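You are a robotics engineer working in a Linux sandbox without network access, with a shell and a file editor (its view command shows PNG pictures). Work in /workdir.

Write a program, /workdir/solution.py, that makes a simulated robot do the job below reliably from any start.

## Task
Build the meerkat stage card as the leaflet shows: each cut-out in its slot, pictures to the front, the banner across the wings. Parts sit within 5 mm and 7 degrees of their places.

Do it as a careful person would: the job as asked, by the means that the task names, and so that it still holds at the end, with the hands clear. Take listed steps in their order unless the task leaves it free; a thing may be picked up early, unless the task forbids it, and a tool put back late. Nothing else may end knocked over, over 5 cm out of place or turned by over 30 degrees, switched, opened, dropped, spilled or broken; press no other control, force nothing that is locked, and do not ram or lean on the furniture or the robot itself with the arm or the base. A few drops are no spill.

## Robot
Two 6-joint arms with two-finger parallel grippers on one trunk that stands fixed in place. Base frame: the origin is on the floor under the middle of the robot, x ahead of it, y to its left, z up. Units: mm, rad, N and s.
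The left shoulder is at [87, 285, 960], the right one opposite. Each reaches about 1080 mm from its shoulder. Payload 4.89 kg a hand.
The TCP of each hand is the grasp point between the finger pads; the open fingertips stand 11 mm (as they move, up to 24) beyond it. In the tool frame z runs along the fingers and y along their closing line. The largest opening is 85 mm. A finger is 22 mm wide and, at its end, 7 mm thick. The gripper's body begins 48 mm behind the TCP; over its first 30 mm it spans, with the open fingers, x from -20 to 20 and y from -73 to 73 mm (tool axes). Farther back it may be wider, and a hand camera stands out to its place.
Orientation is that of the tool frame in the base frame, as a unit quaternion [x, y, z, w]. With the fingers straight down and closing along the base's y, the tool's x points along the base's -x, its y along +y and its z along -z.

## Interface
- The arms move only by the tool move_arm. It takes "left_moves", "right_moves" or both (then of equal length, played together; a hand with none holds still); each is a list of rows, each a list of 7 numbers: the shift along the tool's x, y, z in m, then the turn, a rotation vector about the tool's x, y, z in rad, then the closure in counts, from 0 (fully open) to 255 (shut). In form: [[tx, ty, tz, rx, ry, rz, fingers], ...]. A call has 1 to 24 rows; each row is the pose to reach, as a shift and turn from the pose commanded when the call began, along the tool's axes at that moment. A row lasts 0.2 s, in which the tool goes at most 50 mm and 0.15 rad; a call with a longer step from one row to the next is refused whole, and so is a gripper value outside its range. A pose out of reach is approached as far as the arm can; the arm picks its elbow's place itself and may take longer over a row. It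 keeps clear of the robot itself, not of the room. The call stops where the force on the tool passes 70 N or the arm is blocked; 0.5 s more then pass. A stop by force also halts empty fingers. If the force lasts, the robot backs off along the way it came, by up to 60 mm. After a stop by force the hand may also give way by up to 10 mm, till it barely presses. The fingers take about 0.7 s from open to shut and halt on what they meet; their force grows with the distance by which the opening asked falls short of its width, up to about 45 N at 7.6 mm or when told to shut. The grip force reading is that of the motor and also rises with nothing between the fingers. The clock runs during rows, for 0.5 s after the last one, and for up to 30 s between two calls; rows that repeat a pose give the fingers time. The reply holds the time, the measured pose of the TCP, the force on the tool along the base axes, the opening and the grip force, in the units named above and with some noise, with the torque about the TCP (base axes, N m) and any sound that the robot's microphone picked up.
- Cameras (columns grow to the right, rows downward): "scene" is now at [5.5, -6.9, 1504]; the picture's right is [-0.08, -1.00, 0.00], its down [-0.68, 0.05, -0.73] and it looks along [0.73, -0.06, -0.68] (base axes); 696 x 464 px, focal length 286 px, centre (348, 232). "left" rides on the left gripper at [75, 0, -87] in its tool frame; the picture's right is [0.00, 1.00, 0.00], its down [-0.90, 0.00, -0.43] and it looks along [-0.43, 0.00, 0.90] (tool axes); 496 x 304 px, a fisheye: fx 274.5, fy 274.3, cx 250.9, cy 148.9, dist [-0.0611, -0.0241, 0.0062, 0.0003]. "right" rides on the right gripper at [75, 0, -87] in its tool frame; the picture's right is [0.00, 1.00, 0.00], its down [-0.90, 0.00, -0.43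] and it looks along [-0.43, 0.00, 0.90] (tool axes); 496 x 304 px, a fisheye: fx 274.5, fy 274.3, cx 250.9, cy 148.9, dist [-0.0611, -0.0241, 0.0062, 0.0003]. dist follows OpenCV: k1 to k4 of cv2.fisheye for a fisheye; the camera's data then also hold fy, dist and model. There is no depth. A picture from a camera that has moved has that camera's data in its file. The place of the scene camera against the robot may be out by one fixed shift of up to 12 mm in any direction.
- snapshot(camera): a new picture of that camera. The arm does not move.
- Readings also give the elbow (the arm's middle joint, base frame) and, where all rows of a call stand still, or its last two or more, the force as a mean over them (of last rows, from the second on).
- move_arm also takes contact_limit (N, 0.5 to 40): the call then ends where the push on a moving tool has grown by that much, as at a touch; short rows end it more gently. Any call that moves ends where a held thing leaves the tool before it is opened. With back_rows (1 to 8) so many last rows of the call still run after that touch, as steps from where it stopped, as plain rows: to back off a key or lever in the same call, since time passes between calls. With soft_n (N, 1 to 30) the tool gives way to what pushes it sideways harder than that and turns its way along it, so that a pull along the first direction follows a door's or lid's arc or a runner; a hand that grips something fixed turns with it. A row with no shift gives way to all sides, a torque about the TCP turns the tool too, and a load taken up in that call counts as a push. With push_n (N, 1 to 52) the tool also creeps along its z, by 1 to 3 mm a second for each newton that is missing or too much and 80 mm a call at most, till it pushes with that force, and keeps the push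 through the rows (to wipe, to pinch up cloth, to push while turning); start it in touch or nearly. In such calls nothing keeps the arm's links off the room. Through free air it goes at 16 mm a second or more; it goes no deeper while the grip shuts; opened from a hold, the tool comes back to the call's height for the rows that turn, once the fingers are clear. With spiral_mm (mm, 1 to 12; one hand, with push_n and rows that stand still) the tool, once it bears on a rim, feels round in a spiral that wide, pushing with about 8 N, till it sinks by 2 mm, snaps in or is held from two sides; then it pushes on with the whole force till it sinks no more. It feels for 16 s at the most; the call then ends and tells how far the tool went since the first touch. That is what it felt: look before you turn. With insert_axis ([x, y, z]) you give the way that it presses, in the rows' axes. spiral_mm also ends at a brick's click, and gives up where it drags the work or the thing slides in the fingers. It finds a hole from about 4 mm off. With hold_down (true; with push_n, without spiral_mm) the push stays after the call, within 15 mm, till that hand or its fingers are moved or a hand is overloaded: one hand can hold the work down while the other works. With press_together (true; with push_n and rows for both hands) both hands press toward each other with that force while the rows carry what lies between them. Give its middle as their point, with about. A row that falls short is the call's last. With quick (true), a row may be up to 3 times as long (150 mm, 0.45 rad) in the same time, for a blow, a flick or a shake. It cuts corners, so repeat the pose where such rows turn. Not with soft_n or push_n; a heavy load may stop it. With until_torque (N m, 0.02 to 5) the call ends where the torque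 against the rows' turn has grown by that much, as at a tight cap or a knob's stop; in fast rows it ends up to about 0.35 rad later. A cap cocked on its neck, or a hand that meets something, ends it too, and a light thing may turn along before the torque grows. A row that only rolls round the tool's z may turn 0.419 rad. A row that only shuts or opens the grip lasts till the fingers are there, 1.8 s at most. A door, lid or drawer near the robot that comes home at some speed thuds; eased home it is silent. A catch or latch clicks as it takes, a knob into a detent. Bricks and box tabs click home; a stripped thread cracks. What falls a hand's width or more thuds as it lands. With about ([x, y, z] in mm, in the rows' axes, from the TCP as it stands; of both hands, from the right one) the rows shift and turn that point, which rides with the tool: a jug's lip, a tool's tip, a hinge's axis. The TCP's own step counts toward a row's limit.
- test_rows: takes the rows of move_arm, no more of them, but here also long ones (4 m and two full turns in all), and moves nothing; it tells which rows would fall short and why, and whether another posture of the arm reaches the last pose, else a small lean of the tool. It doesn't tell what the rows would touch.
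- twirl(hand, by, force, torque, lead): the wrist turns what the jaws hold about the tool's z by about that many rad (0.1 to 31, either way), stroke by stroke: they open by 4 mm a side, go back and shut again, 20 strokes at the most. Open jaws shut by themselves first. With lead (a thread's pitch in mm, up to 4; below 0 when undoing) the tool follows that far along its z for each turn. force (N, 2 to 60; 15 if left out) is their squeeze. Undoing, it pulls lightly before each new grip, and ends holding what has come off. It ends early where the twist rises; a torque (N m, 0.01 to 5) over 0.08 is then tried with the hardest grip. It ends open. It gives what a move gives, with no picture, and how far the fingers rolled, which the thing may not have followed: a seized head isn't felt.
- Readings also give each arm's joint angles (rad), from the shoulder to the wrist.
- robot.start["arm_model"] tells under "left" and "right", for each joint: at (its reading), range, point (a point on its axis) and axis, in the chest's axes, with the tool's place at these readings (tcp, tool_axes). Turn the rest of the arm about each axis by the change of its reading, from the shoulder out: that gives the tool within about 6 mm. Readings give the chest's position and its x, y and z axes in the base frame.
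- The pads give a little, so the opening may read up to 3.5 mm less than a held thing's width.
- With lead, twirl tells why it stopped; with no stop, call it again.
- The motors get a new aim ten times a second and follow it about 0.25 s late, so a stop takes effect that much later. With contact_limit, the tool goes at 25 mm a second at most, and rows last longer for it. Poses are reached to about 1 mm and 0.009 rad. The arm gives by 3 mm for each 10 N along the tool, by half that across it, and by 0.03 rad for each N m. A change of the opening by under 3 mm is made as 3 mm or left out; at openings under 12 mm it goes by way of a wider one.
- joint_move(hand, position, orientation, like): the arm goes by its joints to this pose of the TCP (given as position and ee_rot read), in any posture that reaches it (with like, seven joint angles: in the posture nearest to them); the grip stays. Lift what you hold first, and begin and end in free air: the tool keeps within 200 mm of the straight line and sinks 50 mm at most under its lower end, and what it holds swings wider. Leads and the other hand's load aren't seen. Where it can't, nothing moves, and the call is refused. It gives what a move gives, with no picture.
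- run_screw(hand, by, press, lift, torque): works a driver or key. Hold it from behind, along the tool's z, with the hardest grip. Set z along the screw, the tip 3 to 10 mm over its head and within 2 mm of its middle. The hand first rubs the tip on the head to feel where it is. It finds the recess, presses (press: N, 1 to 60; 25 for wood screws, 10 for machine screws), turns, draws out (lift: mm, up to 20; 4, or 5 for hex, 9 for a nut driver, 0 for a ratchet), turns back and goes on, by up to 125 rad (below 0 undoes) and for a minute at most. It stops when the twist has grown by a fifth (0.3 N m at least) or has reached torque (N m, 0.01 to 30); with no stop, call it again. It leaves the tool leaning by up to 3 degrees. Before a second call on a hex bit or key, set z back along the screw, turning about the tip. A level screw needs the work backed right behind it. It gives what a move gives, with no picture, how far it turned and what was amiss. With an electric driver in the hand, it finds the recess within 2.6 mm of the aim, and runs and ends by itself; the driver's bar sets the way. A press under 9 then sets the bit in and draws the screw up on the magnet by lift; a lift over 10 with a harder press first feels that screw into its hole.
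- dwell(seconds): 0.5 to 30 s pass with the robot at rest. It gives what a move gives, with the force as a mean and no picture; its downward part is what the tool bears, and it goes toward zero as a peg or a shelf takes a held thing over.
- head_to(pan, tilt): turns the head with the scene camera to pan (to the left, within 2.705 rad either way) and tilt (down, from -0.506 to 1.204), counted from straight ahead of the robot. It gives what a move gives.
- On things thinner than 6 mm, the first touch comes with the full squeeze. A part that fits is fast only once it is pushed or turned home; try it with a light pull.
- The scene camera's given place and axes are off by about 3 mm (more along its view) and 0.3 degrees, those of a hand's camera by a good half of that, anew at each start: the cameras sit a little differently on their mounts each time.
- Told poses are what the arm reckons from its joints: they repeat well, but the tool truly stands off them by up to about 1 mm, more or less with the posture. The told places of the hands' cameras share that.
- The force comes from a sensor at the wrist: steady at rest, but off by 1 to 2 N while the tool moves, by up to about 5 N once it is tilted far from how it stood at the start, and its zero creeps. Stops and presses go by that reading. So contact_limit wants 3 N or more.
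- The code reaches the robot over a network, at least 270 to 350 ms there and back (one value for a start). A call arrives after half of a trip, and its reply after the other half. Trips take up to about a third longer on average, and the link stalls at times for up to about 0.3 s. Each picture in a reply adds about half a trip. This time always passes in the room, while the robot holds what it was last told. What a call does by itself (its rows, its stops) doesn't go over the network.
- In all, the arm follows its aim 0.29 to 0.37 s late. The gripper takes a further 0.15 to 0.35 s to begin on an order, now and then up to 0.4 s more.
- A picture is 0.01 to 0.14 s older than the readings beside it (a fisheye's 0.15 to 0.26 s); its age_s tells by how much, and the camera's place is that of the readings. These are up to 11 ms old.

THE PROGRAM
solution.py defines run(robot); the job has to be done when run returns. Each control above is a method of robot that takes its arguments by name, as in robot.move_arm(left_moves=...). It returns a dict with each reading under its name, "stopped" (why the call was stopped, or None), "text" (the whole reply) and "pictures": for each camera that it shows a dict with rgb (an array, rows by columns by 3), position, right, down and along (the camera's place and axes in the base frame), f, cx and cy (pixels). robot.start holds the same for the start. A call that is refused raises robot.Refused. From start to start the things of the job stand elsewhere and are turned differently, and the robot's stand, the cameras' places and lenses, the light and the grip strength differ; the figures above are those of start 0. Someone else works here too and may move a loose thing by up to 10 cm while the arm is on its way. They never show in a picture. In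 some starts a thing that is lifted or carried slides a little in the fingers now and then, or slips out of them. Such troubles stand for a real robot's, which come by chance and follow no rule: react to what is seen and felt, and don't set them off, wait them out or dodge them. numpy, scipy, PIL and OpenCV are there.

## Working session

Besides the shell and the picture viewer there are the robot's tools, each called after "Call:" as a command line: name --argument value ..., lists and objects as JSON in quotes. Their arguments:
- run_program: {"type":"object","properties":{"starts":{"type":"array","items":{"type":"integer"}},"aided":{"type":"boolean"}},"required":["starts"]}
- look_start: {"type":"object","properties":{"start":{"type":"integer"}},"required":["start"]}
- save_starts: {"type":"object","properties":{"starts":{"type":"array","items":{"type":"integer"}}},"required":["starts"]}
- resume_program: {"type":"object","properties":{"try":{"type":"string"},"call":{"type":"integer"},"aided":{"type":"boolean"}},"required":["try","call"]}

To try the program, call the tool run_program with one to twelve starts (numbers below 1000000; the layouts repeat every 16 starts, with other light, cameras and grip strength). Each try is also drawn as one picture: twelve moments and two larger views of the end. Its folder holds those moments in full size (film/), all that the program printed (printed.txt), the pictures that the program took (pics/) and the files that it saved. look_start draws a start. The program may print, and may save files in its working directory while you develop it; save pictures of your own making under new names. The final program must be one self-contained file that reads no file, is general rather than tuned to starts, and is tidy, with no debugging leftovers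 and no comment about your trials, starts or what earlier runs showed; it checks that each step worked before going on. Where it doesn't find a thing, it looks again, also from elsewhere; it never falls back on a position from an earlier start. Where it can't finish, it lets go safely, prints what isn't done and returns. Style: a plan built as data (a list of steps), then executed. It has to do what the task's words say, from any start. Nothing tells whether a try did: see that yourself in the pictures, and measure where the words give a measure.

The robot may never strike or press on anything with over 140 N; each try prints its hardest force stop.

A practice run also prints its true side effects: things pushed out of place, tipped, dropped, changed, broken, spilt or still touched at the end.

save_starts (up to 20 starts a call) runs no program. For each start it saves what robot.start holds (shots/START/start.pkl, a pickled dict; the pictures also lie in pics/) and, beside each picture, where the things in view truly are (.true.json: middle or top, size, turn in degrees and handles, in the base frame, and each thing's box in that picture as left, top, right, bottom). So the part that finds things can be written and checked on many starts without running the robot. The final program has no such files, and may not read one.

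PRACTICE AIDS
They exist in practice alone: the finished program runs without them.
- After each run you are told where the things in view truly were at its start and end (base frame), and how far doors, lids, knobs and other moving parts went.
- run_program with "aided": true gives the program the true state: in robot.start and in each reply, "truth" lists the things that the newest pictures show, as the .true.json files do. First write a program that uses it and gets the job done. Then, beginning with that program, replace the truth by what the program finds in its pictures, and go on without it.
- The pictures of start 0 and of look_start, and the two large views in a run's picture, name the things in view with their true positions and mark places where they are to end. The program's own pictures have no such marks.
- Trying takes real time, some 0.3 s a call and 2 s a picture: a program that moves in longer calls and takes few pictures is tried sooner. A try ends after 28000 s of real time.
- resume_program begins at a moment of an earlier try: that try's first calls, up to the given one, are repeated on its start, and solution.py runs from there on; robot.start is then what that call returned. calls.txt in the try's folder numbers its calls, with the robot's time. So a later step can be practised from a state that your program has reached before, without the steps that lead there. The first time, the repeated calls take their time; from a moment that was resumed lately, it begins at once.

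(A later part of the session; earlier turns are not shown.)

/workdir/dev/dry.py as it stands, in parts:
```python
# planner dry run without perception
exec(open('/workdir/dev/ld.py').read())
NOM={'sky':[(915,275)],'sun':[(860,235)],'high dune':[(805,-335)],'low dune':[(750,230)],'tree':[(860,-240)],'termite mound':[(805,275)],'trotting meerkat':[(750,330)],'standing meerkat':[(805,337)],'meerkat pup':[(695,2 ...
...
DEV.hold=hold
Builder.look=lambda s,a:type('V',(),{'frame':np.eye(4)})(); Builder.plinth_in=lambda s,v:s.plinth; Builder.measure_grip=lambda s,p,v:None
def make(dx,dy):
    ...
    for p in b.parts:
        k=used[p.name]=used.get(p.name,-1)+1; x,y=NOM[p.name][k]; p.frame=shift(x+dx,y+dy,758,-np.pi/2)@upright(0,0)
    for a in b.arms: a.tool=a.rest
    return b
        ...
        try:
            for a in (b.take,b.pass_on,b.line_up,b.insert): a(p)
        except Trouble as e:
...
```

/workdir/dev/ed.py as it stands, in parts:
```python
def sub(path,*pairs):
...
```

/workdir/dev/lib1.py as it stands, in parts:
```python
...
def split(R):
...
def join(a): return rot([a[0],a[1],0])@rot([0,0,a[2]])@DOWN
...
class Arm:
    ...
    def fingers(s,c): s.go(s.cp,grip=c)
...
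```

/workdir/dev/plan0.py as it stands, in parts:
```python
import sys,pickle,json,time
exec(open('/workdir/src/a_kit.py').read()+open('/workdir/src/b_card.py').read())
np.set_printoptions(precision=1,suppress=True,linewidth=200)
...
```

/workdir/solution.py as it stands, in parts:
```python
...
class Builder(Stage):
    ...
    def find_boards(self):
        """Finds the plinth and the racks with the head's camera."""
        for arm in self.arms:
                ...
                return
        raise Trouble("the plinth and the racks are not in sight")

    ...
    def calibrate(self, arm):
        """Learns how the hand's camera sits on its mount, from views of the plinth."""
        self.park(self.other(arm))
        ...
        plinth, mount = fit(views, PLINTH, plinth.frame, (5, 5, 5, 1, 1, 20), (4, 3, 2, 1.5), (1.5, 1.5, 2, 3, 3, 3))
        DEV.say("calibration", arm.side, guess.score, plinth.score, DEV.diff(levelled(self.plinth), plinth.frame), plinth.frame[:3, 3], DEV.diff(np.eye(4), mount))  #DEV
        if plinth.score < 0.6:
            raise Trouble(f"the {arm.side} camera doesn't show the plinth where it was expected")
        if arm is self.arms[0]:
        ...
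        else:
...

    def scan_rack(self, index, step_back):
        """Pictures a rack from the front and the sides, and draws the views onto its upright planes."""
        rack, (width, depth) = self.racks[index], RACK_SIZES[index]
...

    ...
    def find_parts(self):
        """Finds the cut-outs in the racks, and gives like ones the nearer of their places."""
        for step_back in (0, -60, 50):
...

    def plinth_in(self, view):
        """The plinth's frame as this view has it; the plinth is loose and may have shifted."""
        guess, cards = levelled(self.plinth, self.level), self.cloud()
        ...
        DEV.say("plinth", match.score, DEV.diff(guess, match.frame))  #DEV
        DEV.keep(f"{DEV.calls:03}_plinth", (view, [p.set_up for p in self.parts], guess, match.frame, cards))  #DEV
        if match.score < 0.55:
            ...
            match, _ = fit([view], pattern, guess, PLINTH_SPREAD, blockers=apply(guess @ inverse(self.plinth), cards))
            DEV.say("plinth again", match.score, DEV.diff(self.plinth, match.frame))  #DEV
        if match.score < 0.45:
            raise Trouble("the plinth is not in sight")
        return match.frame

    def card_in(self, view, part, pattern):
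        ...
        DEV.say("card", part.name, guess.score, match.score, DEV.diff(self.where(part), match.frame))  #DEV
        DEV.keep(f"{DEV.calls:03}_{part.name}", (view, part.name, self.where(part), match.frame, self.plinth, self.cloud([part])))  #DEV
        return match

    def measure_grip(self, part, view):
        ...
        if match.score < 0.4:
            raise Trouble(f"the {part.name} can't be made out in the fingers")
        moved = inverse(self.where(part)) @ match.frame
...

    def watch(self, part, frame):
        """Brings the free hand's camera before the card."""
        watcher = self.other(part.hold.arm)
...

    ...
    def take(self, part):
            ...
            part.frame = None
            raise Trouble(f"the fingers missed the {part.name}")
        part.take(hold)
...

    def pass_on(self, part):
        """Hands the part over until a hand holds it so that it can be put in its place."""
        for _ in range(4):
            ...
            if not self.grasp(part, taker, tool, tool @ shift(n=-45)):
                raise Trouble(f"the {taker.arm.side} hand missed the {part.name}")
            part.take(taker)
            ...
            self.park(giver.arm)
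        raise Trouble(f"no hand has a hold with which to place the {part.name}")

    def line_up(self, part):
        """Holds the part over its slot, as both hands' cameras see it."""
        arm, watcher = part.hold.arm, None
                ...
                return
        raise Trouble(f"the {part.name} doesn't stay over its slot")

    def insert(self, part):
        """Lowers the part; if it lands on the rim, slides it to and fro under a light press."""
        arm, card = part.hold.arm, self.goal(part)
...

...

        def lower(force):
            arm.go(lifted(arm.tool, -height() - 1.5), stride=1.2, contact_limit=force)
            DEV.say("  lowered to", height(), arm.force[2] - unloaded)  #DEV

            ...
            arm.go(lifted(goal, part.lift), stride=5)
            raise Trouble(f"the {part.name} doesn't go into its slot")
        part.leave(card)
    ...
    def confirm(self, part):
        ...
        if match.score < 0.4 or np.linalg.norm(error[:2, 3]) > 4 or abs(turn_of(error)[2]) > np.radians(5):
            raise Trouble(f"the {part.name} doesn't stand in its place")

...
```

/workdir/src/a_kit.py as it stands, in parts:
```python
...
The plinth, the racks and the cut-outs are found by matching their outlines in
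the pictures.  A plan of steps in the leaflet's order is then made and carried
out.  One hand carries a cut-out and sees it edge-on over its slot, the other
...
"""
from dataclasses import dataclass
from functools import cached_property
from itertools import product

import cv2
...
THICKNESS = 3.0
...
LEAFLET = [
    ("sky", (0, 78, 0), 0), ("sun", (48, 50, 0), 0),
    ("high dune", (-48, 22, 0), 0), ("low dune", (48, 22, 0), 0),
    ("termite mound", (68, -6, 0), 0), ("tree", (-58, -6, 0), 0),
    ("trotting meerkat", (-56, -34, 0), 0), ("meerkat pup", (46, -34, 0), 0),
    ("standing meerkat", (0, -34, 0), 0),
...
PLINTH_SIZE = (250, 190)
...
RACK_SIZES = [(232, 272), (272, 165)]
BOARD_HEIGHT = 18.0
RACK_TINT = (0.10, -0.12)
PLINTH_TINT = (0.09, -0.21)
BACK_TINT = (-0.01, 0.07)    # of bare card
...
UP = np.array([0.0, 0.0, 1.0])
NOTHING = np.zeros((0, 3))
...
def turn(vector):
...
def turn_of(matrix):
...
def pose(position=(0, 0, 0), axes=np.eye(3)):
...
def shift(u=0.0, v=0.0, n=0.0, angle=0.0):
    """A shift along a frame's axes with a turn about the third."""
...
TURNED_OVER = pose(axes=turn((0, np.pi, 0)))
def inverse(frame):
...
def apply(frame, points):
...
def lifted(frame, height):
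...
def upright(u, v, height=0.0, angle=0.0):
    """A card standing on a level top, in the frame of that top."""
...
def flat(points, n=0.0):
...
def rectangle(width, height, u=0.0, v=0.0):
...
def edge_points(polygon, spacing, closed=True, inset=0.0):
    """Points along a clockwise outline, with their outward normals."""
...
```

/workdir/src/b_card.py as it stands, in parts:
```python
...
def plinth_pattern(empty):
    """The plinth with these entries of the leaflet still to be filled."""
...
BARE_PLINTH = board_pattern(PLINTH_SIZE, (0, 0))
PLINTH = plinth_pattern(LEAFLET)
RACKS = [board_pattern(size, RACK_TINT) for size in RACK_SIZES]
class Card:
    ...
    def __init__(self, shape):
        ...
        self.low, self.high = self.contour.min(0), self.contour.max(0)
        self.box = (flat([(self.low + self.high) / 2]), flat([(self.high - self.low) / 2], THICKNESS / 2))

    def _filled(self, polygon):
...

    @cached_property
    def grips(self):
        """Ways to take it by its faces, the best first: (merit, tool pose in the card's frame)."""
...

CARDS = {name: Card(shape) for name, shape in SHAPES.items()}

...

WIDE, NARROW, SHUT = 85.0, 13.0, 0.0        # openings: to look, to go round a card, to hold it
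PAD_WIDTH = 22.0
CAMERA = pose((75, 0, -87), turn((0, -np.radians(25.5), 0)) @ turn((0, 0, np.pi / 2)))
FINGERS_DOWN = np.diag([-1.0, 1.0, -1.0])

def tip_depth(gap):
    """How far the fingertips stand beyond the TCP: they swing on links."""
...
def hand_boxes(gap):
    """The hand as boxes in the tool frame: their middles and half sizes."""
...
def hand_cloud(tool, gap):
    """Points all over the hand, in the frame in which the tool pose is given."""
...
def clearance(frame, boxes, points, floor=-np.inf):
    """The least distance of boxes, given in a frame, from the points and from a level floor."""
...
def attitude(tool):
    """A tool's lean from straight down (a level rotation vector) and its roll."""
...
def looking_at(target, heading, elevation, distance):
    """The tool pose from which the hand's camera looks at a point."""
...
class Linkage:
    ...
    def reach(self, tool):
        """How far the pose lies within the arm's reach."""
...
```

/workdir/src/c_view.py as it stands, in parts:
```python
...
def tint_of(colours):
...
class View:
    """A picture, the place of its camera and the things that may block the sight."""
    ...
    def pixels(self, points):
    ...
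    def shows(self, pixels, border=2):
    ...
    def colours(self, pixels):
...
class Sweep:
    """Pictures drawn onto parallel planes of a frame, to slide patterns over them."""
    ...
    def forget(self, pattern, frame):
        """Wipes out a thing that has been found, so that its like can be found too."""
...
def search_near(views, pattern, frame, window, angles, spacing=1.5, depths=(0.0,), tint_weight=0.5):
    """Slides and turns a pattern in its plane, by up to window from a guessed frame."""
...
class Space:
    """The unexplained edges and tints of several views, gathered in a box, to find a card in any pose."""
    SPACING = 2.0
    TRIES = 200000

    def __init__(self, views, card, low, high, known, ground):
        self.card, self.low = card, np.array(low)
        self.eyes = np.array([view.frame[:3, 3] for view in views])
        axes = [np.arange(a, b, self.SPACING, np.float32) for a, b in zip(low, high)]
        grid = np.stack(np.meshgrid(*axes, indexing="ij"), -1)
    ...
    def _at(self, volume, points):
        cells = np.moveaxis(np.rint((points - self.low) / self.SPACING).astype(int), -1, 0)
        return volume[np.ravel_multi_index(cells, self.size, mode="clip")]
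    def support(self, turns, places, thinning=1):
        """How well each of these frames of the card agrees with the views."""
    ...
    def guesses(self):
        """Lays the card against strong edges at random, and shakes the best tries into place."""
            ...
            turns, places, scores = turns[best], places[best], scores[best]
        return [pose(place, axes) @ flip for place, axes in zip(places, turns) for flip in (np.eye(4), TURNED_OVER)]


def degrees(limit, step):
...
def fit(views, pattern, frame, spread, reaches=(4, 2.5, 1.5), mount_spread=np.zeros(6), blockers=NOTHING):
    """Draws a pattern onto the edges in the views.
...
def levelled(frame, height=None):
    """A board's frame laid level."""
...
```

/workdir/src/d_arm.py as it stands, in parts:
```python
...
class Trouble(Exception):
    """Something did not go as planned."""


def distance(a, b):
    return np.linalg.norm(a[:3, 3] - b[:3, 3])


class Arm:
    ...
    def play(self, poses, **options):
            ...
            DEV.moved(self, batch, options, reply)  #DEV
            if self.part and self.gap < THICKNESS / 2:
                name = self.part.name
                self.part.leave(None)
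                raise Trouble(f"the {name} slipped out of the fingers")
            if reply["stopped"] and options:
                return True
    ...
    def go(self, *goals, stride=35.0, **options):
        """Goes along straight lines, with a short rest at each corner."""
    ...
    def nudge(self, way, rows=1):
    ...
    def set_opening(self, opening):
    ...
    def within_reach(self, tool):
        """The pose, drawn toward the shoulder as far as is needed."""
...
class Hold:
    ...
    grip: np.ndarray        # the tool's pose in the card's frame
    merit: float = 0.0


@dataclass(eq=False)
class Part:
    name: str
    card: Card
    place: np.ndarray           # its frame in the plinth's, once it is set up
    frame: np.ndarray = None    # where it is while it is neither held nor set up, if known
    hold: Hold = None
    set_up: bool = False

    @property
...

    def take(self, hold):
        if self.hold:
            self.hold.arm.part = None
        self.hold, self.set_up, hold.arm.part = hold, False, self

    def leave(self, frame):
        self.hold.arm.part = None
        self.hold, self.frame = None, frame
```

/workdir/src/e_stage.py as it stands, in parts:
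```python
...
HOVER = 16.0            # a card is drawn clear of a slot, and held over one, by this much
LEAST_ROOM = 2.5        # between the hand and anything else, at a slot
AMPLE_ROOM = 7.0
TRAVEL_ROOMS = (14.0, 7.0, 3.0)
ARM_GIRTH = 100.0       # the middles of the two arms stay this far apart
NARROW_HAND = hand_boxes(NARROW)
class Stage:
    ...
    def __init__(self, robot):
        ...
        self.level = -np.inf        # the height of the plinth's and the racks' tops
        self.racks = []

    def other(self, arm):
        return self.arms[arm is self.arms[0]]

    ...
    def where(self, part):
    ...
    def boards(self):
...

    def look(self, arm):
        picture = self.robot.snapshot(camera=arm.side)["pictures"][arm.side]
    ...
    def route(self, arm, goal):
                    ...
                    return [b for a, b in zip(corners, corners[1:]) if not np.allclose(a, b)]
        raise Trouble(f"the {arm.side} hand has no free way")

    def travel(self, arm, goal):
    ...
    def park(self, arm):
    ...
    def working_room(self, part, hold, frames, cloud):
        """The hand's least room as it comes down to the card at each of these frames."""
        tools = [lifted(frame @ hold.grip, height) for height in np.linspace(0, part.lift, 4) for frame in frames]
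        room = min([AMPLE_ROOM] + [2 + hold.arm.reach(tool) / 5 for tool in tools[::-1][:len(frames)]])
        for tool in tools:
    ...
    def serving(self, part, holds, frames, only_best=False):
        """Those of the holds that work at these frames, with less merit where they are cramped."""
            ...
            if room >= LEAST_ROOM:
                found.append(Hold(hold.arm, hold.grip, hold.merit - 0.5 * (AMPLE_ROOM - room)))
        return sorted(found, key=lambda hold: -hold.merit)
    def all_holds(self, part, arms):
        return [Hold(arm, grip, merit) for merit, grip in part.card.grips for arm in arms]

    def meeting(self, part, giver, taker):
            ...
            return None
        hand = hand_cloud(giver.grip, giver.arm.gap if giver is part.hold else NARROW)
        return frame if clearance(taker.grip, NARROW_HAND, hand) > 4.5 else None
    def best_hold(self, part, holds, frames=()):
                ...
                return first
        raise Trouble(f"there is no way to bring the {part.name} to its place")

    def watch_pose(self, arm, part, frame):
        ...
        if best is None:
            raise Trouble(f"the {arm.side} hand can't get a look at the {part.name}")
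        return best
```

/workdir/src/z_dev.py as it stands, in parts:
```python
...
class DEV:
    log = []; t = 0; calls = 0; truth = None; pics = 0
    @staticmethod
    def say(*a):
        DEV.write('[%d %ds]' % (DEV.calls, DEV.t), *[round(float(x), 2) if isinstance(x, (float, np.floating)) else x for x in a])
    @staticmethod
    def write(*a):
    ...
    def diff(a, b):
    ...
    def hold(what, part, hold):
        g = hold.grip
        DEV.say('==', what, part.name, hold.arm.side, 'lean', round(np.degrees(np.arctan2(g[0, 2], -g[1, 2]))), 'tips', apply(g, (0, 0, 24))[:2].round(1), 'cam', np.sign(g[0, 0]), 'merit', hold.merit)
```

View /workdir/runs/016_start25/film.png

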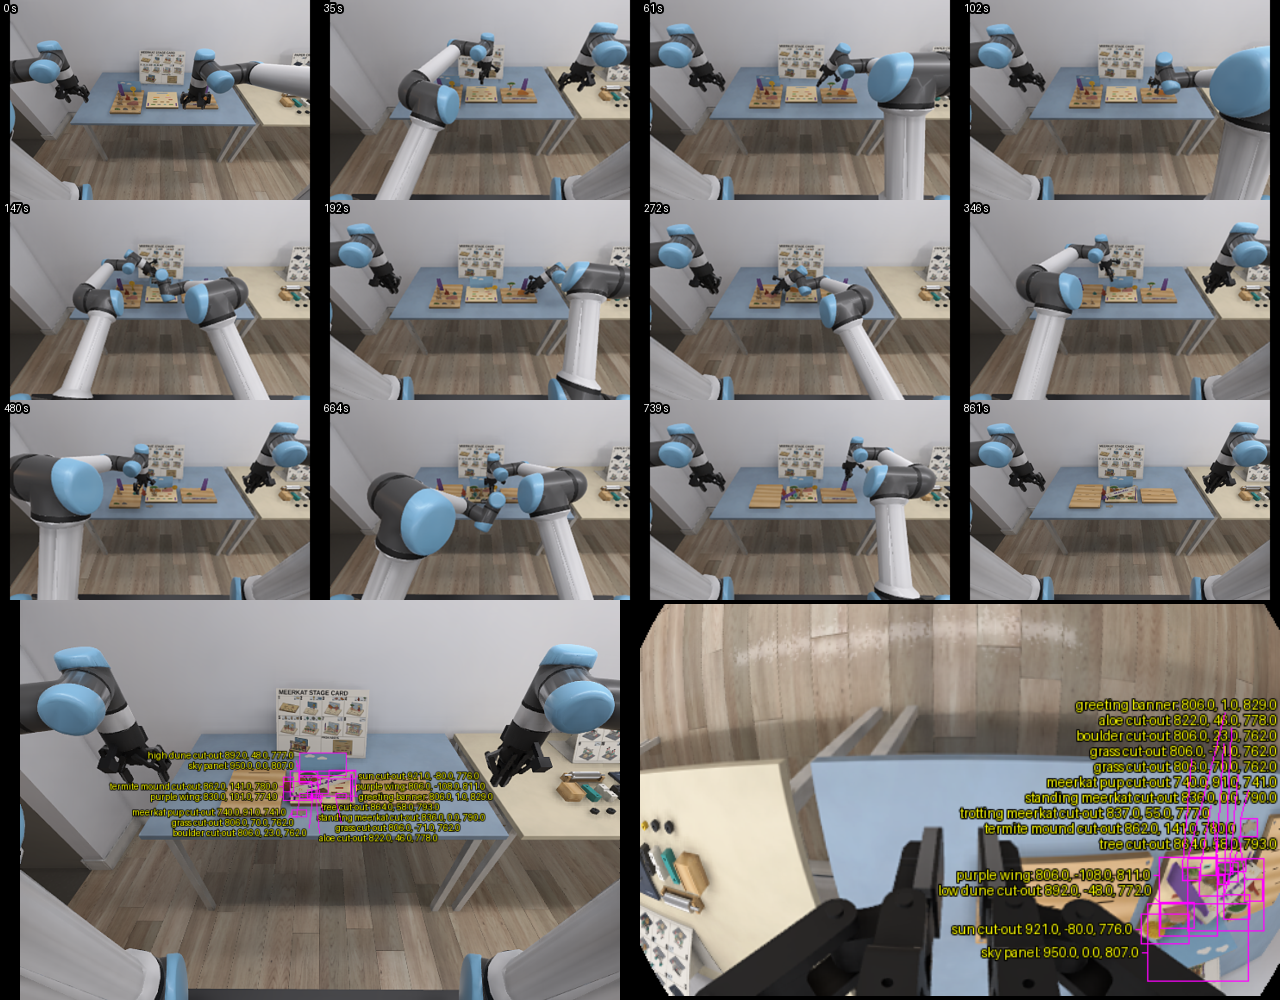

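```bash
cd /workdir; cp -r src dev/src_bak1; python3 - <<'E'
import sys; sys.path.insert(0,'dev')
from ed import sub
sub('a_kit.py',
'''from dataclasses import dataclass
from functools import cached_property
from itertools import product
''','''from contextlib import suppress
from dataclasses import dataclass
from functools import cached_property, partial
from itertools import islice, product
''',
'''BOARD_HEIGHT = 18.0
''','''BOARD_HEIGHT = 18.0
BACKSTAGE = 55.0            # the leaflet stands no nearer than this behind the plinth
''')
s=open('src/b_card.py').read()
a=s.index('    @cached_property\n    def grips'); b=s.index('CARDS = {')
s=s[:a]+'''    def _face_grips(self, leans, areas, spacing, camera_sides):
        """Ways to take it by its faces: (merit, tool pose in the card's frame, width held)."""
        for lean in np.radians(leans):
            back, side = np.array([-np.sin(lean), np.cos(lean)]), np.array([np.cos(lean), np.sin(lean)])
            across, height = self.cells @ side, self.cells @ back
            for middle in np.arange(across.min() + 3, across.max() - 3, spacing * max(1, np.ptp(across) / 63)):
                strip = np.sort(height[np.abs(across - middle) <= PAD_WIDTH / 2])[::-1]
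                for area in areas:
                    if len(strip) <= area // 4:
                        break
                    tip = strip[area // 4]
                    if strip[0] - tip > 30 or height[np.abs(across - middle) < 45].max() - tip > 70:
                        break
                    tips = middle * side + tip * back
                    lever = abs((tips + 6 * back)[0])
                    merit = 2 * np.log(area / 300) - 1.5 * min(abs(lean), 1.25) - lever / 25
                    for camera_side in camera_sides(lean):
                        axes = tool_axes(np.append(camera_side * side, 0), np.append(-back, 0))
                        yield merit, pose(np.append(tips + tip_depth(THICKNESS) * back, 0), axes), THICKNESS

    def _edge_grips(self):
        """The same for two opposite edges, with the open fingertips poised just short of them."""
        for angle in np.radians(np.arange(0, 180, 10)):
            closing, side = np.array([np.cos(angle), np.sin(angle)]), np.array([-np.sin(angle), np.cos(angle)])
            span, across = self.contour @ closing, self.contour @ side
            for middle in np.arange(across.min(), across.max(), max(4, np.ptp(across) / 25)):
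                pad, near = (np.abs(across - middle) <= PAD_WIDTH / 2 + margin for margin in (0, 3))
                low, high = span[pad].min(), span[pad].max()
                contacts = [across[pad & (np.abs(span - end) < 0.7)] for end in (low, high)]
                overlap = min(map(max, contacts)) - max(map(min, contacts))
                if high - low > WIDE - PLAY - 4 or np.ptp(span[near]) > high - low + 1 or overlap < 0:
                    continue
                merit = min(overlap, 12) / 8 - abs(middle - self.cells.mean(0) @ side) / 40 - 4
                tips = np.append(middle * side + (low + high) / 2 * closing, 0)
                for face, camera_side, tilt in product((1, -1), (1, -1), (0, 0.5, -0.5)):
                    axes = tool_axes(np.append(camera_side * side, 0), face * UP) @ turn((0, tilt, 0))
                    poised = shift(n=-POISE - tip_depth(high - low + PLAY))
                    yield merit - abs(tilt), pose(tips, axes) @ poised, high - low

    @cached_property
    def grips(self):
        """For the card upright, the best first; a leaning hand has its camera on the upper side."""
        grips = self._face_grips(range(-70, 71, 10), (130, 200, 300, 450), 3,
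                                 lambda lean: (1, -1) if abs(lean) < 0.3 else (np.sign(lean),))
        return sorted(grips, key=lambda entry: -entry[0])

    @cached_property
    def grips_all_round(self):
        return [*self._face_grips(range(-180, 180, 20), (130, 300), 6, lambda lean: (1, -1)), *self._edge_grips()]


'''+s[b:]
open('src/b_card.py','w').write(s)
sub('b_card.py',
'''WIDE, NARROW, SHUT = 85.0, 13.0, 0.0        # openings: to look, to go round a card, to hold it
''','''PLAY = 10.0                                 # the fingers open this much wider than what they go round
POISE = 3.5                                 # before a grip on edges, the tips wait this far from the card's middle
WIDE, NARROW, SHUT = 85.0, THICKNESS + PLAY, 0.0
''',
'''def tip_depth(gap):''','''def tool_axes(x, z):
    return np.column_stack([x, np.cross(z, x), z])


def tip_depth(gap):''')
sub('c_view.py',
'''    SPACING = 2.0
    TRIES = 200000
''','''    CELLS = 1200000
    TRIES = 200000
''',
'''        self.card, self.low = card, np.array(low)
''','''        self.card, self.low = card, low
        self.spacing = max(2.0, np.cbrt(np.prod(high - low) / self.CELLS))
''',
'np.arange(a, b, self.SPACING, np.float32)','np.arange(a, b, self.spacing, np.float32)',
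'(points - self.low) / self.SPACING','(points - self.low) / self.spacing',
'''        return [pose(place, axes) @ flip for place, axes in zip(places, turns) for flip in (np.eye(4), TURNED_OVER)]
''','''        frames = [pose(place, axes) @ flip for place, axes in zip(places, turns) for flip in (np.eye(4), TURNED_OVER)]
        return sorted(frames, key=self.support_of, reverse=True)

    def support_of(self, frame):
        return self.support(frame[None, :3, :3], frame[None, :3, 3])[0]
''')
sub('d_arm.py',
'''    """Something did not go as planned."""
''','''    """Something did not go as planned."""


class NoWay(Trouble):
    """A move was not begun, for want of room or reach."""
''',
'''            if self.part and self.gap < THICKNESS / 2:
                name = self.part.name
                self.part.leave(None)
                raise Trouble(f"the {name} slipped out of the fingers")
''','''            if self.part and self.gap < THICKNESS / 2:
                part = self.part
                part.lose(self.tool @ inverse(part.hold.grip))
                raise Trouble(f"the {part.name} slipped out of the fingers")
''',
'''    merit: float = 0.0

''','''    merit: float = 0.0
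    width: float = THICKNESS

    @property
    def by_edges(self):
        return self.width > THICKNESS

''',
'''    frame: np.ndarray = None    # where it is while it is neither held nor set up, if known
    hold: Hold = None
    set_up: bool = False
''','''    home: np.ndarray = None     # its frame in the rack
    frame: np.ndarray = None    # where it is while it is neither held nor set up, if known
    lost_at: np.ndarray = None  # its middle when it was last known
    hold: Hold = None
    fallen: bool = False
    set_up: bool = False
''',
'''    def take(self, hold):
        if self.hold:
            self.hold.arm.part = None
        self.hold, self.set_up, hold.arm.part = hold, False, self

    def leave(self, frame):
        self.hold.arm.part = None
        self.hold, self.frame = None, frame
''','''    def leave(self, frame):
        if self.hold:
            self.hold.arm.part = None
        self.hold, self.frame, self.fallen = None, frame, False

    def take(self, hold):
        self.leave(None)
        self.hold, hold.arm.part = hold, self

    def lose(self, frame):
        self.leave(None)
        self.lost_at = apply(frame, self.card.middle)
''')
sub('b_card.py',
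'''        self.box = (flat([(self.low + self.high) / 2]), flat([(self.high - self.low) / 2], THICKNESS / 2))
''','''        self.middle = np.append((self.low + self.high) / 2, 0)
        self.box = (self.middle[None], flat([(self.high - self.low) / 2], THICKNESS / 2))
''')
sub('e_stage.py',
'''    def look(self, arm):''','''    def fixtures(self):
        """Points all over the boards, and over a wall that stands for the leaflet."""
        def grid(width, height):
            return flat(list(product(*[np.linspace(-a / 2, a / 2, round(a / 5)) for a in (width, height)])))

        points = [apply(self.plinth @ upright(0, PLINTH_SIZE[1] / 2 + BACKSTAGE, 130), grid(400, 300))]
        for frame, size in self.boards():
            rim, _ = edge_points(rectangle(*size), 5)
            points += [apply(frame, group) for group in (grid(*size), flat(rim, -6), flat(rim, -12))]
        return np.vstack(points)

    def look(self, arm):''',
'''        raise Trouble(f"the {arm.side} hand has no free way")''','''        raise NoWay(f"the {arm.side} hand has no free way")''',
'''        tools = [lifted(frame @ hold.grip, height) for height in np.linspace(0, part.lift, 4) for frame in frames]
''','''        if hold.by_edges and frames:
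            return 0
        tools = [lifted(frame @ hold.grip, height) for height in np.linspace(0, part.lift, 4) for frame in frames]
''',
'''found.append(Hold(hold.arm, hold.grip, hold.merit - 0.5 * (AMPLE_ROOM - room)))''',
'''found.append(Hold(hold.arm, hold.grip, hold.merit - 0.5 * (AMPLE_ROOM - room), hold.width))''',
'''        return [Hold(arm, grip, merit) for merit, grip in part.card.grips for arm in arms]
''','''        return [Hold(arm, grip, merit) for merit, grip, _ in part.card.grips for arm in arms]
''',
'''giver.arm.gap if giver is part.hold else NARROW)''','''giver.arm.gap if giver is part.hold else giver.width + PLAY)''',
'''        raise Trouble(f"there is no way to bring the {part.name} to its place")
''','''        raise NoWay(f"there is no way to bring the {part.name} to its place")

    def rescue_hold(self, part):
        """A hold on a fallen part, for which the hand has room."""
        cloud = np.vstack([self.cloud([part]), self.fixtures()])
        cloud = cloud[np.linalg.norm(cloud - apply(part.frame, part.card.middle), axis=1) < 300]

        def works(hold):
            tool, hand = part.frame @ hold.grip, hand_boxes(hold.width + PLAY)
            stations = [tool, tool @ shift(n=-20), lifted(tool, 25), lifted(tool, 60)]
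            return (all(hold.arm.reach(station) > 15 for station in stations)
                    and all(clearance(station, hand, cloud, self.level - BOARD_HEIGHT) > LEAST_ROOM
                            for station in stations)
                    and clearance(tool @ shift(n=-RUN_UP), hand, cloud, self.level) > 4)

        holds = [Hold(arm, grip, merit - part.frame[2] @ grip[:, 2], width)
                 for merit, grip, width in part.card.grips_all_round for arm in self.arms
                 if part.frame[2] @ grip[:, 2] < -0.25]
        holds = list(islice(filter(works, sorted(holds, key=lambda hold: -hold.merit)), 60))
        if not holds:
            raise NoWay(f"the fingers can't get at the {part.name} where it lies")
        with suppress(NoWay):
            return self.best_hold(part, holds)
        return holds[0]
''',
'''AMPLE_ROOM = 7.0
''','''AMPLE_ROOM = 7.0
RUN_UP = 45.0           # the last stretch to a card that is not in a slot is straight along the fingers
''',
'''            raise Trouble(f"the {arm.side} hand can't get a look at the {part.name}")''','''            raise NoWay(f"the {arm.side} hand can't get a look at the {part.name}")''')
E
cat > src/f_job.py <<'E'


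# ------------------------------------------------------------ finding things

PLINTH_SPREAD = (5, 5, 1, 3, 3, 20)
IN_PLANE_SPREAD = (5, 5, 0.3, 0, 0, 50)
FREE_SPREAD = (3, 3, 3, 80, 80, 80)
HEADROOM = 145.0        # over the boards, for a hand that passes over things not yet found
ROUND_VIEWS = [(0, 42), (-40, 50), (-115, 68), (0, 80), (115, 68), (40, 50)]       # heading, elevation
SEARCH_SHIFTS = [(0, 0), (-90, 0), (0, 110), (0, -110), (90, 0)]


class Finder(Stage):
    """Learns from pictures where things are."""

    def find_boards(self):
        """Finds the plinth and the racks with the head's camera."""
        for arm in self.arms:
            self.park(arm)
        for pan, tilt in ((0, 0.75), (0.35, 0.75), (-0.35, 0.75), (0, 1.0), (0, 0.5)):
            self.robot.head_to(pan=pan, tilt=tilt)
            self.robot.dwell(seconds=0.5)
            views = [View(self.robot.snapshot(camera="scene")["pictures"]["scene"], white=PLINTH_TINT)]
            ahead = shift(angle=-np.pi / 2)
            sweep = Sweep(views, ahead, (-550, 350), (550, 1250), 5, np.arange(560, 941, 20))
            guess = sweep.best(BARE_PLINTH, degrees(40, 5))
            plinth, _ = fit(views, BARE_PLINTH, guess.frame, (10, 10, 20, 0, 0, 50), (3, 2, 1.5))
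            sweep = Sweep(views, plinth.frame, (-700, -400), (700, 400), 4)
            racks = [sweep.best(pattern, degrees(40, 2.5)) for pattern in RACKS]
            DEV.say("boards", plinth.score, plinth.frame[:3, 3], [(r.score, r.frame[:3, 3]) for r in racks])  #DEV
            if plinth.score > 0.6 and min(rack.score for rack in racks) > 0.45:
                self.plinth, self.level = plinth.frame, plinth.frame[2, 3]
                self.racks = [rack.frame for rack in racks]
                return
        raise Trouble("the plinth and the racks are not in sight")

    def tour(self, arm, poses):
        """Views from those of the poses that the hand can get to."""
        self.park(self.other(arm))
        views = []
        for tool in poses:
            lowest = clearance(tool, hand_boxes(WIDE), NOTHING, self.level + HEADROOM)
            with suppress(NoWay):
                self.travel(arm, arm.within_reach(lifted(tool, max(0, -lowest))))
                arm.set_opening(WIDE)
                views.append(self.look(arm))
        if len(views) < 3:
            raise NoWay(f"the {arm.side} hand can't get enough views")
        return views

    def nearest_arm(self, point):
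        return min(self.arms, key=lambda arm: np.linalg.norm(arm.base - point))

    def calibrate(self, arm):
        """Learns how the hand's camera sits on its mount, from views of the plinth."""
        stations = ((0, 20, 0, 45), (0, 0, 0, 65), (0, -20, -90, 65), (50, -20, -60, 42),
                    (60, -60, -90, 85), (0, -30, 90, 65), (90, -40, 30, 60))
        views = self.tour(arm, [
            looking_at(apply(self.plinth, (u * -arm.outward, v, 0)), heading * arm.outward, elevation, 270)
            for u, v, heading, elevation in stations])
        guess = search_near(views[:2], BARE_PLINTH, self.plinth, 40, degrees(6, 1), 2, np.arange(-30, 31, 3))
        plinth, _ = fit(views, PLINTH, guess.frame, (5, 5, 5, 0, 0, 20), (6, 4))
        plinth, mount = fit(views, PLINTH, plinth.frame, (5, 5, 5, 1, 1, 20), (4, 3, 2, 1.5), (1.5, 1.5, 2, 3, 3, 3))
        DEV.say("calibration", arm.side, guess.score, plinth.score, DEV.diff(levelled(self.plinth), plinth.frame), plinth.frame[:3, 3], DEV.diff(np.eye(4), mount))  #DEV
        if plinth.score < 0.6:
            self.find_boards()
            raise Trouble(f"the {arm.side} camera doesn't show the plinth where it was expected")
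        if arm is self.arms[0]:
            self.plinth, self.level = levelled(plinth.frame), plinth.frame[2, 3]
            self.racks = [levelled(rack, self.level) for rack in self.racks]
        else:
            arm.offset = self.plinth[:3, 3] - plinth.frame[:3, 3]
            arm.tool = pose(arm.offset) @ arm.tool
        top = views[1].pixels(apply(plinth.frame, flat(PLINTH.inner)))
        arm.mount, arm.white = mount, tint_of(np.median(views[1].colours(top[None])[0], 0))

    # Cut-outs in the racks

    def scan_rack(self, index, step_back):
        """Pictures a rack from the front and the sides, and draws the views onto its upright planes."""
        rack, (width, depth) = self.racks[index], RACK_SIZES[index]
        views = self.tour(self.nearest_arm(rack[:3, 3]), [
            looking_at(apply(rack, (0, 70 - depth / 2 - step_back, 30)), heading, elevation, 300)
            for heading, elevation in ((-25, 40), (0, 33), (25, 40), (0, 50))])
        guess = search_near(views, RACKS[index], rack, 30, degrees(4, 1), 2.5)
        rack = self.racks[index] = fit(views, RACKS[index], guess.frame, (5, 5, 0, 0, 0, 20))[0].frame
        return views, Sweep(views, rack @ upright(0, 0), (-width / 2 - 16, -6), (width / 2 + 16, 128), 2,
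                            np.arange(5 - depth / 2, depth / 2 - 5, 2.5))

    def find_in_racks(self, step_back):
        scans = [self.scan_rack(index, step_back) for index in range(len(self.racks))]
        for (_, sweep), part in product(scans, self.parts):
            if part.home is not None:
                sweep.forget(part.card.standing, part.home)
        for part in (part for part in self.parts if part.home is None):
            pattern = part.card.standing
            guess, views, sweep = max(((sweep.best(pattern, rows=(0, 0)), views, sweep) for views, sweep in scans),
                                      key=lambda entry: entry[0].score)
            match, _ = fit(views, pattern, guess.frame, (3, 0.4, 3, 3, 3, 2), (3, 2, 1.5))
            DEV.say("found", part.name, guess.score, match.score, match.frame[:3, 3])  #DEV
            if guess.score > 0.45 and match.score > 0.55:
                part.home = part.frame = match.frame
                sweep.forget(pattern, part.home)

    def find_parts(self):
        """Finds the cut-outs in the racks, and gives like ones the nearer of their places."""
        for step_back in (0, -60, 50):
            self.find_in_racks(step_back)
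            missing = [part.name for part in self.parts if part.home is None]
            if not missing:
                break
        else:
            raise Trouble(f"not found in the racks: {', '.join(missing)}")
        for a, b in zip(self.parts, self.parts[1:]):
            if a.name == b.name and (a.home - b.home)[:3, 3] @ (self.goal(a) - self.goal(b))[:3, 3] < 0:
                a.home, b.home = a.frame, b.frame = b.home, a.home

    # The plinth and the card at hand

    def plinth_in(self, view):
        """The plinth's frame as this view has it; the plinth is loose and may have shifted."""
        guess, cards = levelled(self.plinth, self.level), self.cloud()
        pattern = plinth_pattern([entry for entry, part in zip(LEAFLET, self.parts) if not part.set_up])
        match, _ = fit([view], pattern, guess, PLINTH_SPREAD, (5, 3, 1.5), blockers=cards)
        DEV.say("plinth", match.score, DEV.diff(guess, match.frame))  #DEV
        DEV.keep(f"{DEV.calls:03}_plinth", (view, [p.set_up for p in self.parts], guess, match.frame, cards))  #DEV
        if match.score < 0.55:
            guess = search_near([view], BARE_PLINTH, guess, 120, degrees(30, 1.5), 2, tint_weight=0.3).frame
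            other, _ = fit([view], pattern, guess, PLINTH_SPREAD, blockers=apply(guess @ inverse(self.plinth), cards))
            match = max(match, other, key=lambda match: match.score)
            DEV.say("plinth again", other.score, DEV.diff(self.plinth, other.frame))  #DEV
        if match.score < 0.45:
            raise Trouble("the plinth is not in sight")
        return match.frame

    def look_at_plinth(self, arm):
        """A view whose camera is placed by the plinth that it shows."""
        view = self.look(arm)
        view.frame = self.plinth @ inverse(self.plinth_in(view)) @ view.frame
        return view

    def card_in(self, views, part, pattern, frame, spread=IN_PLANE_SPREAD):
        """Where the views have the card, which is near this frame and about in its plane."""
        guess = search_near(views, pattern, frame, 14, degrees(16, 2), 1.0)
        match, _ = fit(views, pattern, guess.frame, spread, (3, 2, 1.5), blockers=self.cloud([part]))
        DEV.say("card", part.name, guess.score, match.score, DEV.diff(frame, match.frame))  #DEV
        DEV.keep(f"{DEV.calls:03}_{part.name}", (views, part.name, frame, match.frame, self.plinth, self.cloud([part])))  #DEV
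        return match

    def measure_grip(self, part, view):
        """Learns how the card sits in the fingers."""
        hold, frame = part.hold, self.where(part)
        if hold.by_edges:
            match = self.card_in([view], part, part.card.side_toward(view.frame, frame), frame, FREE_SPREAD)
            moved = inverse(frame) @ match.frame
        else:
            match = self.card_in([view], part, part.card.whole, frame)
            moved = levelled(inverse(frame) @ match.frame, 0)
        if match.score < 0.4:
            raise Trouble(f"the {part.name} can't be made out in the fingers")
        hold.grip = inverse(moved) @ hold.grip

    def in_place(self, part, frame):
        error = inverse(self.goal(part)) @ frame
        return np.linalg.norm(error[:2, 3]) < 4 and abs(turn_of(error)[2]) < np.radians(5)

    # A cut-out that has been lost

    def look_round(self, spot, swing=0, span=270):
        spot = np.append(spot[:2], self.level)
        return self.tour(self.nearest_arm(spot), [
            looking_at(spot, heading + swing, elevation, span) for heading, elevation in ROUND_VIEWS])

    def find_in_slots(self, part, views):
        """Tells whether the part has dropped into its slot in the rack or in the plinth."""
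        for frame in (part.home, self.goal(part)):
            frontal = [view for view in views if part.card.shows_face(view.frame, frame, 80)
                       and view.shows(view.pixels(apply(frame, part.card.middle)), 30)]
            if len(frontal) > 1:
                match = self.card_in(frontal, part, part.card.standing, frame, (3, 3, 1.5, 20, 20, 50))
                if match.score > 0.65:
                    part.frame, part.set_up = match.frame, self.in_place(part, match.frame)
                    return True
        return False

    def likeliest_frame(self, part, views, spot):
        """The frame of the card, lying in any way near the spot, that best explains what is new in the views."""
        card, others = part.card, self.cloud()
        known = [others, apply(self.plinth, flat(PLINTH.points))]
        known += [apply(frame, flat(edge_points(rectangle(*size), 6)[0], height))
                  for frame, size in self.boards() for height in (0, -BOARD_HEIGHT)]
        known += [apply(other.home, flat([(u, 0) for u in np.arange(-0.5, 0.5, 0.04) * other.card.shape.tab]))
                  for other in self.parts]
        size = np.max(card.high - card.low)
        low = np.append(spot[:2] - 75 - 0.45 * size, self.level - BOARD_HEIGHT - 4)
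        high = np.append(spot[:2] + 75 + 0.45 * size, self.level + min(size, 125) + 25)
        space = Space(views, card, low, high, np.vstack(known), self.ground)
        matches = [fit(views, card.outline, guess, FREE_SPREAD, (3, 2, 1.5), blockers=others)[0]
                   for guess in space.guesses()[:14]]
        best = max(matches, key=lambda match: space.support_of(match.frame) + 0.5 * match.score)
        DEV.say("!! guess", part.name, space.support_of(best.frame), best.score, apply(best.frame, card.middle), best.frame[2, :3])  #DEV
        return best.frame

    def find(self, part):
        """Looks for a lost part: where it was last known, then all round."""
        if part.hold or part.frame is not None:
            return
        for arm in self.arms:
            if np.linalg.norm(arm.tool[:3, 3] - part.lost_at) < 200:
                with suppress(NoWay):
                    self.travel(arm, lifted(arm.tool, 50))
        for way in SEARCH_SHIFTS:
            spot = part.lost_at[:2] + way
            views = self.look_round(spot)
            DEV.keep(f"{DEV.calls:03}_search", (views, part.name, spot, self.plinth, self.racks, [(p.name, self.where(p), p.set_up, p.home) for p in self.parts], DEV.truth))  #DEV
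            if self.find_in_slots(part, views):
                return
            guess = self.likeliest_frame(part, views, spot)
            views = self.look_round(apply(guess, part.card.middle), 12, 230)
            match, _ = fit(views, part.card.outline, guess, FREE_SPREAD, (3, 2, 1.5), blockers=self.cloud())
            DEV.say("!! second look", match.score, DEV.diff(guess, match.frame), DEV.true(part.name))  #DEV
            DEV.keep(f"{DEV.calls:03}_second", (views, part.name, match.frame, self.cloud(), DEV.truth))  #DEV
            if match.score > 0.55:
                part.frame, part.fallen = match.frame, True
                return
        raise Trouble(f"the {part.name} is nowhere to be seen")


# -------------------------------------------------------- handling a cut-out

FEEL_STEPS = [1] * 2 + [-1] * 5 + [1] * 7 + [-1] * 9


class Builder(Finder):
    """Moves the cut-outs."""

    def watch(self, part, frame):
        """Brings the free hand's camera before the card."""
        self.watcher = self.other(part.hold.arm)
        self.watcher.set_opening(WIDE)
        self.travel(self.watcher, self.watch_pose(self.watcher, part, frame))

    def sink_beside(self, hold):
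        """Lowers the poised fingertips past the card's edges, or onto what it lies on, with room to shut."""
        arm, poised = hold.arm, hold.arm.tool
        arm.go(poised @ shift(n=POISE + 5), stride=1.2, contact_limit=4)
        arm.nudge((tip_depth(hold.width + PLAY) - tip_depth(hold.width)) * arm.tool[:3, 2])
        hold.grip = hold.grip @ inverse(poised) @ arm.tool

    def grasp(self, part, hold, clear):
        """Goes from the pose clear of the card to the grip, and tells whether the fingers shut on it."""
        arm = hold.arm
        arm.set_opening(hold.width + PLAY)
        self.travel(arm, clear)
        if not arm.go(self.where(part) @ hold.grip, stride=5, contact_limit=8):
            if hold.by_edges:
                self.sink_beside(hold)
            arm.set_opening(SHUT)
            if abs(arm.gap - hold.width) < (4.5 if hold.by_edges else 1.5):
                part.take(hold)
                return True
        arm.set_opening(hold.width + PLAY)
        arm.go(clear, stride=8)
        return False

    def take(self, part):
        """Draws the part from its slot, or picks it up where it has fallen."""
        if part.hold:
            return
        frame = part.frame
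        if part.fallen:
            hold = self.rescue_hold(part)
            clear = frame @ hold.grip @ shift(n=-RUN_UP)
            rise = self.level + 2 * HOVER - apply(frame, part.card.cloud)[:, 2].min()
        else:
            nearest = self.nearest_arm(frame[:3, 3])
            hold = self.best_hold(part, self.all_holds(part, [nearest, self.other(nearest)]), [frame])
            clear, rise = lifted(frame @ hold.grip, part.lift), part.lift
        DEV.hold("take", part, hold)  #DEV
        self.park(self.other(hold.arm))
        if not self.grasp(part, hold, clear):
            part.lose(frame)
            raise Trouble(f"the fingers missed the {part.name}")
        hold.arm.go(lifted(hold.arm.tool, max(rise, HOVER)), stride=6)

    def pass_on(self, part):
        """Hands the part over until a hand holds it so that it can be put in its place."""
        for _ in range(5):
            giver = part.hold
            if self.serving(part, [giver], [self.goal(part)]):
                return
            takers = [hold for hold in self.all_holds(part, [self.other(giver.arm)])
                      if self.meeting(part, giver, hold) is not None]
            taker = self.best_hold(part, takers)
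            DEV.hold("pass", part, taker)  #DEV
            self.park(taker.arm)
            self.travel(giver.arm, self.meeting(part, giver, taker) @ giver.grip)
            if not giver.by_edges:
                self.watch(part, self.where(part))
            self.measure_grip(part, self.look(giver.arm if giver.by_edges else self.watcher))
            if clearance(taker.grip, NARROW_HAND, hand_cloud(giver.grip, giver.arm.gap)) < LEAST_ROOM:
                continue
            if not self.grasp(part, taker, self.where(part) @ taker.grip @ shift(n=-RUN_UP)):
                raise Trouble(f"the {taker.arm.side} hand missed the {part.name}")
            giver.arm.set_opening(giver.width + PLAY)
            giver.arm.go(giver.arm.tool @ shift(n=-RUN_UP), stride=10)
            self.park(giver.arm)
        raise Trouble(f"no hand has a hold with which to place the {part.name}")

    def line_up(self, part):
        """Holds the part over its slot, as both hands' cameras see it."""
        for attempt in range(4):
            aim = self.goal(part) @ part.hold.grip
            self.travel(part.hold.arm, lifted(aim, part.lift))
            if not attempt:
                self.watch(part, self.goal(part))
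            self.plinth = self.plinth_in(self.look(part.hold.arm))
            self.measure_grip(part, self.look_at_plinth(self.watcher))
            if distance(aim, self.goal(part) @ part.hold.grip) < 4:
                return
        raise Trouble(f"the {part.name} doesn't stay over its slot")

    def insert(self, part):
        """Lowers the part; if it lands on the rim, slides it to and fro under a light press."""
        arm, card = part.hold.arm, self.goal(part)
        goal = card @ part.hold.grip
        arm.go(lifted(goal, part.depth + 3), stride=5)
        unloaded = arm.force[2]

        def height():
            return arm.tool[2, 3] - goal[2, 3]

        def lower(force):
            arm.go(lifted(arm.tool, -height() - 1.5), stride=1.2, contact_limit=force)
            DEV.say("  lowered to", height(), arm.force[2] - unloaded)  #DEV

        lower(3)
        for step in FEEL_STEPS:
            if height() < part.depth - 3.5:
                break
            arm.nudge(step * card[:3, 2])
            if arm.force[2] - unloaded < 1.5:
                lower(3)
        for force in (4, 6):
            if 2 < height() < part.depth - 3.5:
                lower(force)
        if height() > 3:
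            arm.go(lifted(goal, part.lift), stride=5)
            raise Trouble(f"the {part.name} doesn't go into its slot")
        part.leave(card)
        arm.set_opening(NARROW)
        arm.go(lifted(arm.tool, part.lift), stride=8)

    def confirm(self, part):
        """Checks in a picture that the part stands in its place."""
        pattern = part.card.standing if part.card.shape.tab else part.card.whole
        part.lose(self.goal(part))
        match = self.card_in([self.look_at_plinth(self.watcher)], part, pattern, self.goal(part))
        if match.score < 0.4 or not self.in_place(part, match.frame):
            raise Trouble(f"the {part.name} doesn't stand in its place")
        part.set_up = True

    def put_down(self, part):
        """Lowers a held part onto the table before the plinth and lets go of it."""
        arm = part.hold.arm
        roll = np.copysign(np.pi / 2, attitude(arm.tool)[2])
        above = pose(apply(self.plinth, (0, -PLINTH_SIZE[1] / 2 - 45, 160)), turn((0, 0, roll)) @ FINGERS_DOWN)
        self.park(self.other(arm))
        self.travel(arm, above)
        down = above[2, 3] - tip_depth(arm.gap) - (self.level - BOARD_HEIGHT)
        arm.go(lifted(above, -down), stride=4, contact_limit=4)
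        part.lose(self.where(part))
        arm.set_opening(min(WIDE, arm.gap + 3 * PLAY))
        arm.go(above, stride=10)

    def withdraw(self):
        for arm in sorted(self.arms, key=lambda arm: arm.tool[0, 3]):
            if not arm.part:
                self.park(arm)

    def recover(self, repeated):
        """Makes a fresh start after trouble; if the same trouble is repeated, with empty hands."""
        with suppress(Trouble):
            for part in self.parts:
                if part.hold:
                    self.withdraw()
                    if repeated:
                        self.put_down(part)
E
cat > src/g_plan.py <<'E'


# ----------------------------------------------------------------- the plan

@dataclass
class Step:
    aim: str
    actions: list       # each checks its own result and raises Trouble; all can be begun again
    tries: int = 3
    part: Part = None   # the step is over as soon as this part is set up


def make_plan(builder):
    handling = [builder.find, builder.take, builder.pass_on, builder.line_up, builder.insert, builder.confirm]
    return [
        Step("find the plinth and the racks", [builder.find_boards]),
        *[Step(f"calibrate the {arm.side} camera", [partial(builder.calibrate, arm)]) for arm in builder.arms],
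        Step("find the cut-outs", [builder.find_parts], 2),
        *[Step(f"set up the {part.name}", [partial(action, part) for action in handling], 8, part)
          for part in builder.parts],
        Step("take the hands clear", [builder.withdraw]),
    ]


def carry_out(step, builder):
    """Tells whether the step got done within its tries."""
    troubles = []
    while len(troubles) < step.tries:
        try:
            for action in step.actions:
                if not (step.part and step.part.set_up):
                    action()
            return True
        except Trouble as trouble:
            print(f"{step.aim}: {trouble}")
            DEV.say("TROUBLE", trouble)  #DEV
            troubles.append(str(trouble))
            builder.recover(repeated=troubles.count(troubles[-1]) % 3 == 0 or len(troubles) == step.tries)
    return False


def run(robot):
    robot = DEV.wrap(robot)  #DEV
    builder = Builder(robot)
    DEV.builder = builder  #DEV
    plan = make_plan(builder)
    for number, step in enumerate(plan):
        if not carry_out(step, builder):
            with suppress(Trouble):
                builder.withdraw()
            print("Not done:", "; ".join(step.aim for step in plan[number:]))
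            return
    print("The stage card is built.")
E
python3 - <<'E'
import sys; sys.path.insert(0,'/workdir/dev')
from ed import sub
sub('b_card.py','''    def _face_grips(''','''    def shows_face(self, camera, frame, margin=0.0):
        before = apply(inverse(frame), camera[:3, 3])[2]
        return (abs(before) if self.shape.two_faced else before) > margin

    def side_toward(self, camera, frame):
        return self.whole if self.shows_face(camera, frame) else self.outline

    def _face_grips(''')
sub('e_stage.py','''        self.racks = []

''','''        self.racks = []
        self.watcher = None         # the arm whose camera looks at the card that the other one holds

''')
sub('z_dev.py','''    @staticmethod
    def keep(name, thing):
''','''    SABOTAGE = 0.0; KEEP = ('search', 'second')
    @staticmethod
    def true(name):
        return [[v for k, v in x.items() if k not in ('box', 'name', 'size')] for x in (DEV.truth or []) if name.split()[0] in x['name']]
    @staticmethod
    def wrap(robot):
        rng = np.random.default_rng(int(np.asarray(robot.start['pictures']['scene']['rgb']).sum()))
        done = {}
        class W:
            def __getattr__(s, n): return getattr(robot, n)
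            def snapshot(s, **k):
                r = robot.snapshot(**k); DEV.truth = r.get('truth'); return r
            def move_arm(s, **k):
                key = [n for n in k if n.endswith('_moves')][0]; rows = k[key]
                arm = DEV.builder.arms[key[0] == 'r']
                if arm.part and len(k) == 1 and len(rows) > 6 and not done.get(arm.part) and DEV.builder.other(arm).opening > 0 and rng.random() < DEV.SABOTAGE:
                    done[arm.part] = 1; n = rng.integers(3, len(rows)); rows = [list(r) for r in rows[:n]]
                    for r in rows[-2:]: r[6] = max(0, 255 * (1 - (arm.gap + 14) / 85))
                    robot.move_arm(**{key: rows}); DEV.say('!! sabotage', arm.part.name); DEV.calls += 1
                    return robot.move_arm(**{key: [[0, 0, 0, 0, 0, 0, 255]]})
                return robot.move_arm(**k)
        return W()
    @staticmethod
    def keep(name, thing):
''',
'''        g = hold.grip
''','''        g = hold.grip
        if part.fallen: DEV.say('!! rescue width', hold.width, 'fingers', (part.frame @ g)[:3, 2], 'tips', apply(g, (0, 0, 24)))
''')
E
python3 dev/build.py; sed -i 's/Builder.measure_grip=lambda s,p,v:None/Builder.measure_grip=lambda s,p,v:None/; s/p.frame=shift(x+dx/p.frame=p.home=shift(x+dx/; s/for a in (b.take,b.pass_on,b.line_up,b.insert): a(p)/for a in (b.take,b.pass_on,b.line_up,b.insert): a(p)\n            p.set_up=True/' dev/dry.py; python3 dev/dry.py "[(0,0)]"
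```

```text
1627 lines

# 0 0
take sky l 30 [-3 96] -0.2 | take sun l 20 [-2 82] -1.2 | take high dune r -10 [-31  44] -4.6 | take low dune r -40 [15 24] -1.1 | take termite m l 0 [ 1 30] 0.1 | take tree r -10 [-2 64] 0.5 | take trotting  r -40 [12 41] -3.4 | take meerkat p l 0 [-4 14] 0.7 | take standing  l 0 [ 1 54] 0.1 | take boulder l 0 [-6 14] -2.3 | take aloe l -20 [-4 11] -0.3 | take grass l 10 [-4 12] -1.3 | take grass r 0 [1 8] -0.0 | take wing l 0 [  1 100] 0.8 | take wing r 0 [  1 100] 0.8 | take banner r 0 [-3 12] -0.1 | 
time 14.701137781143188 1903
```

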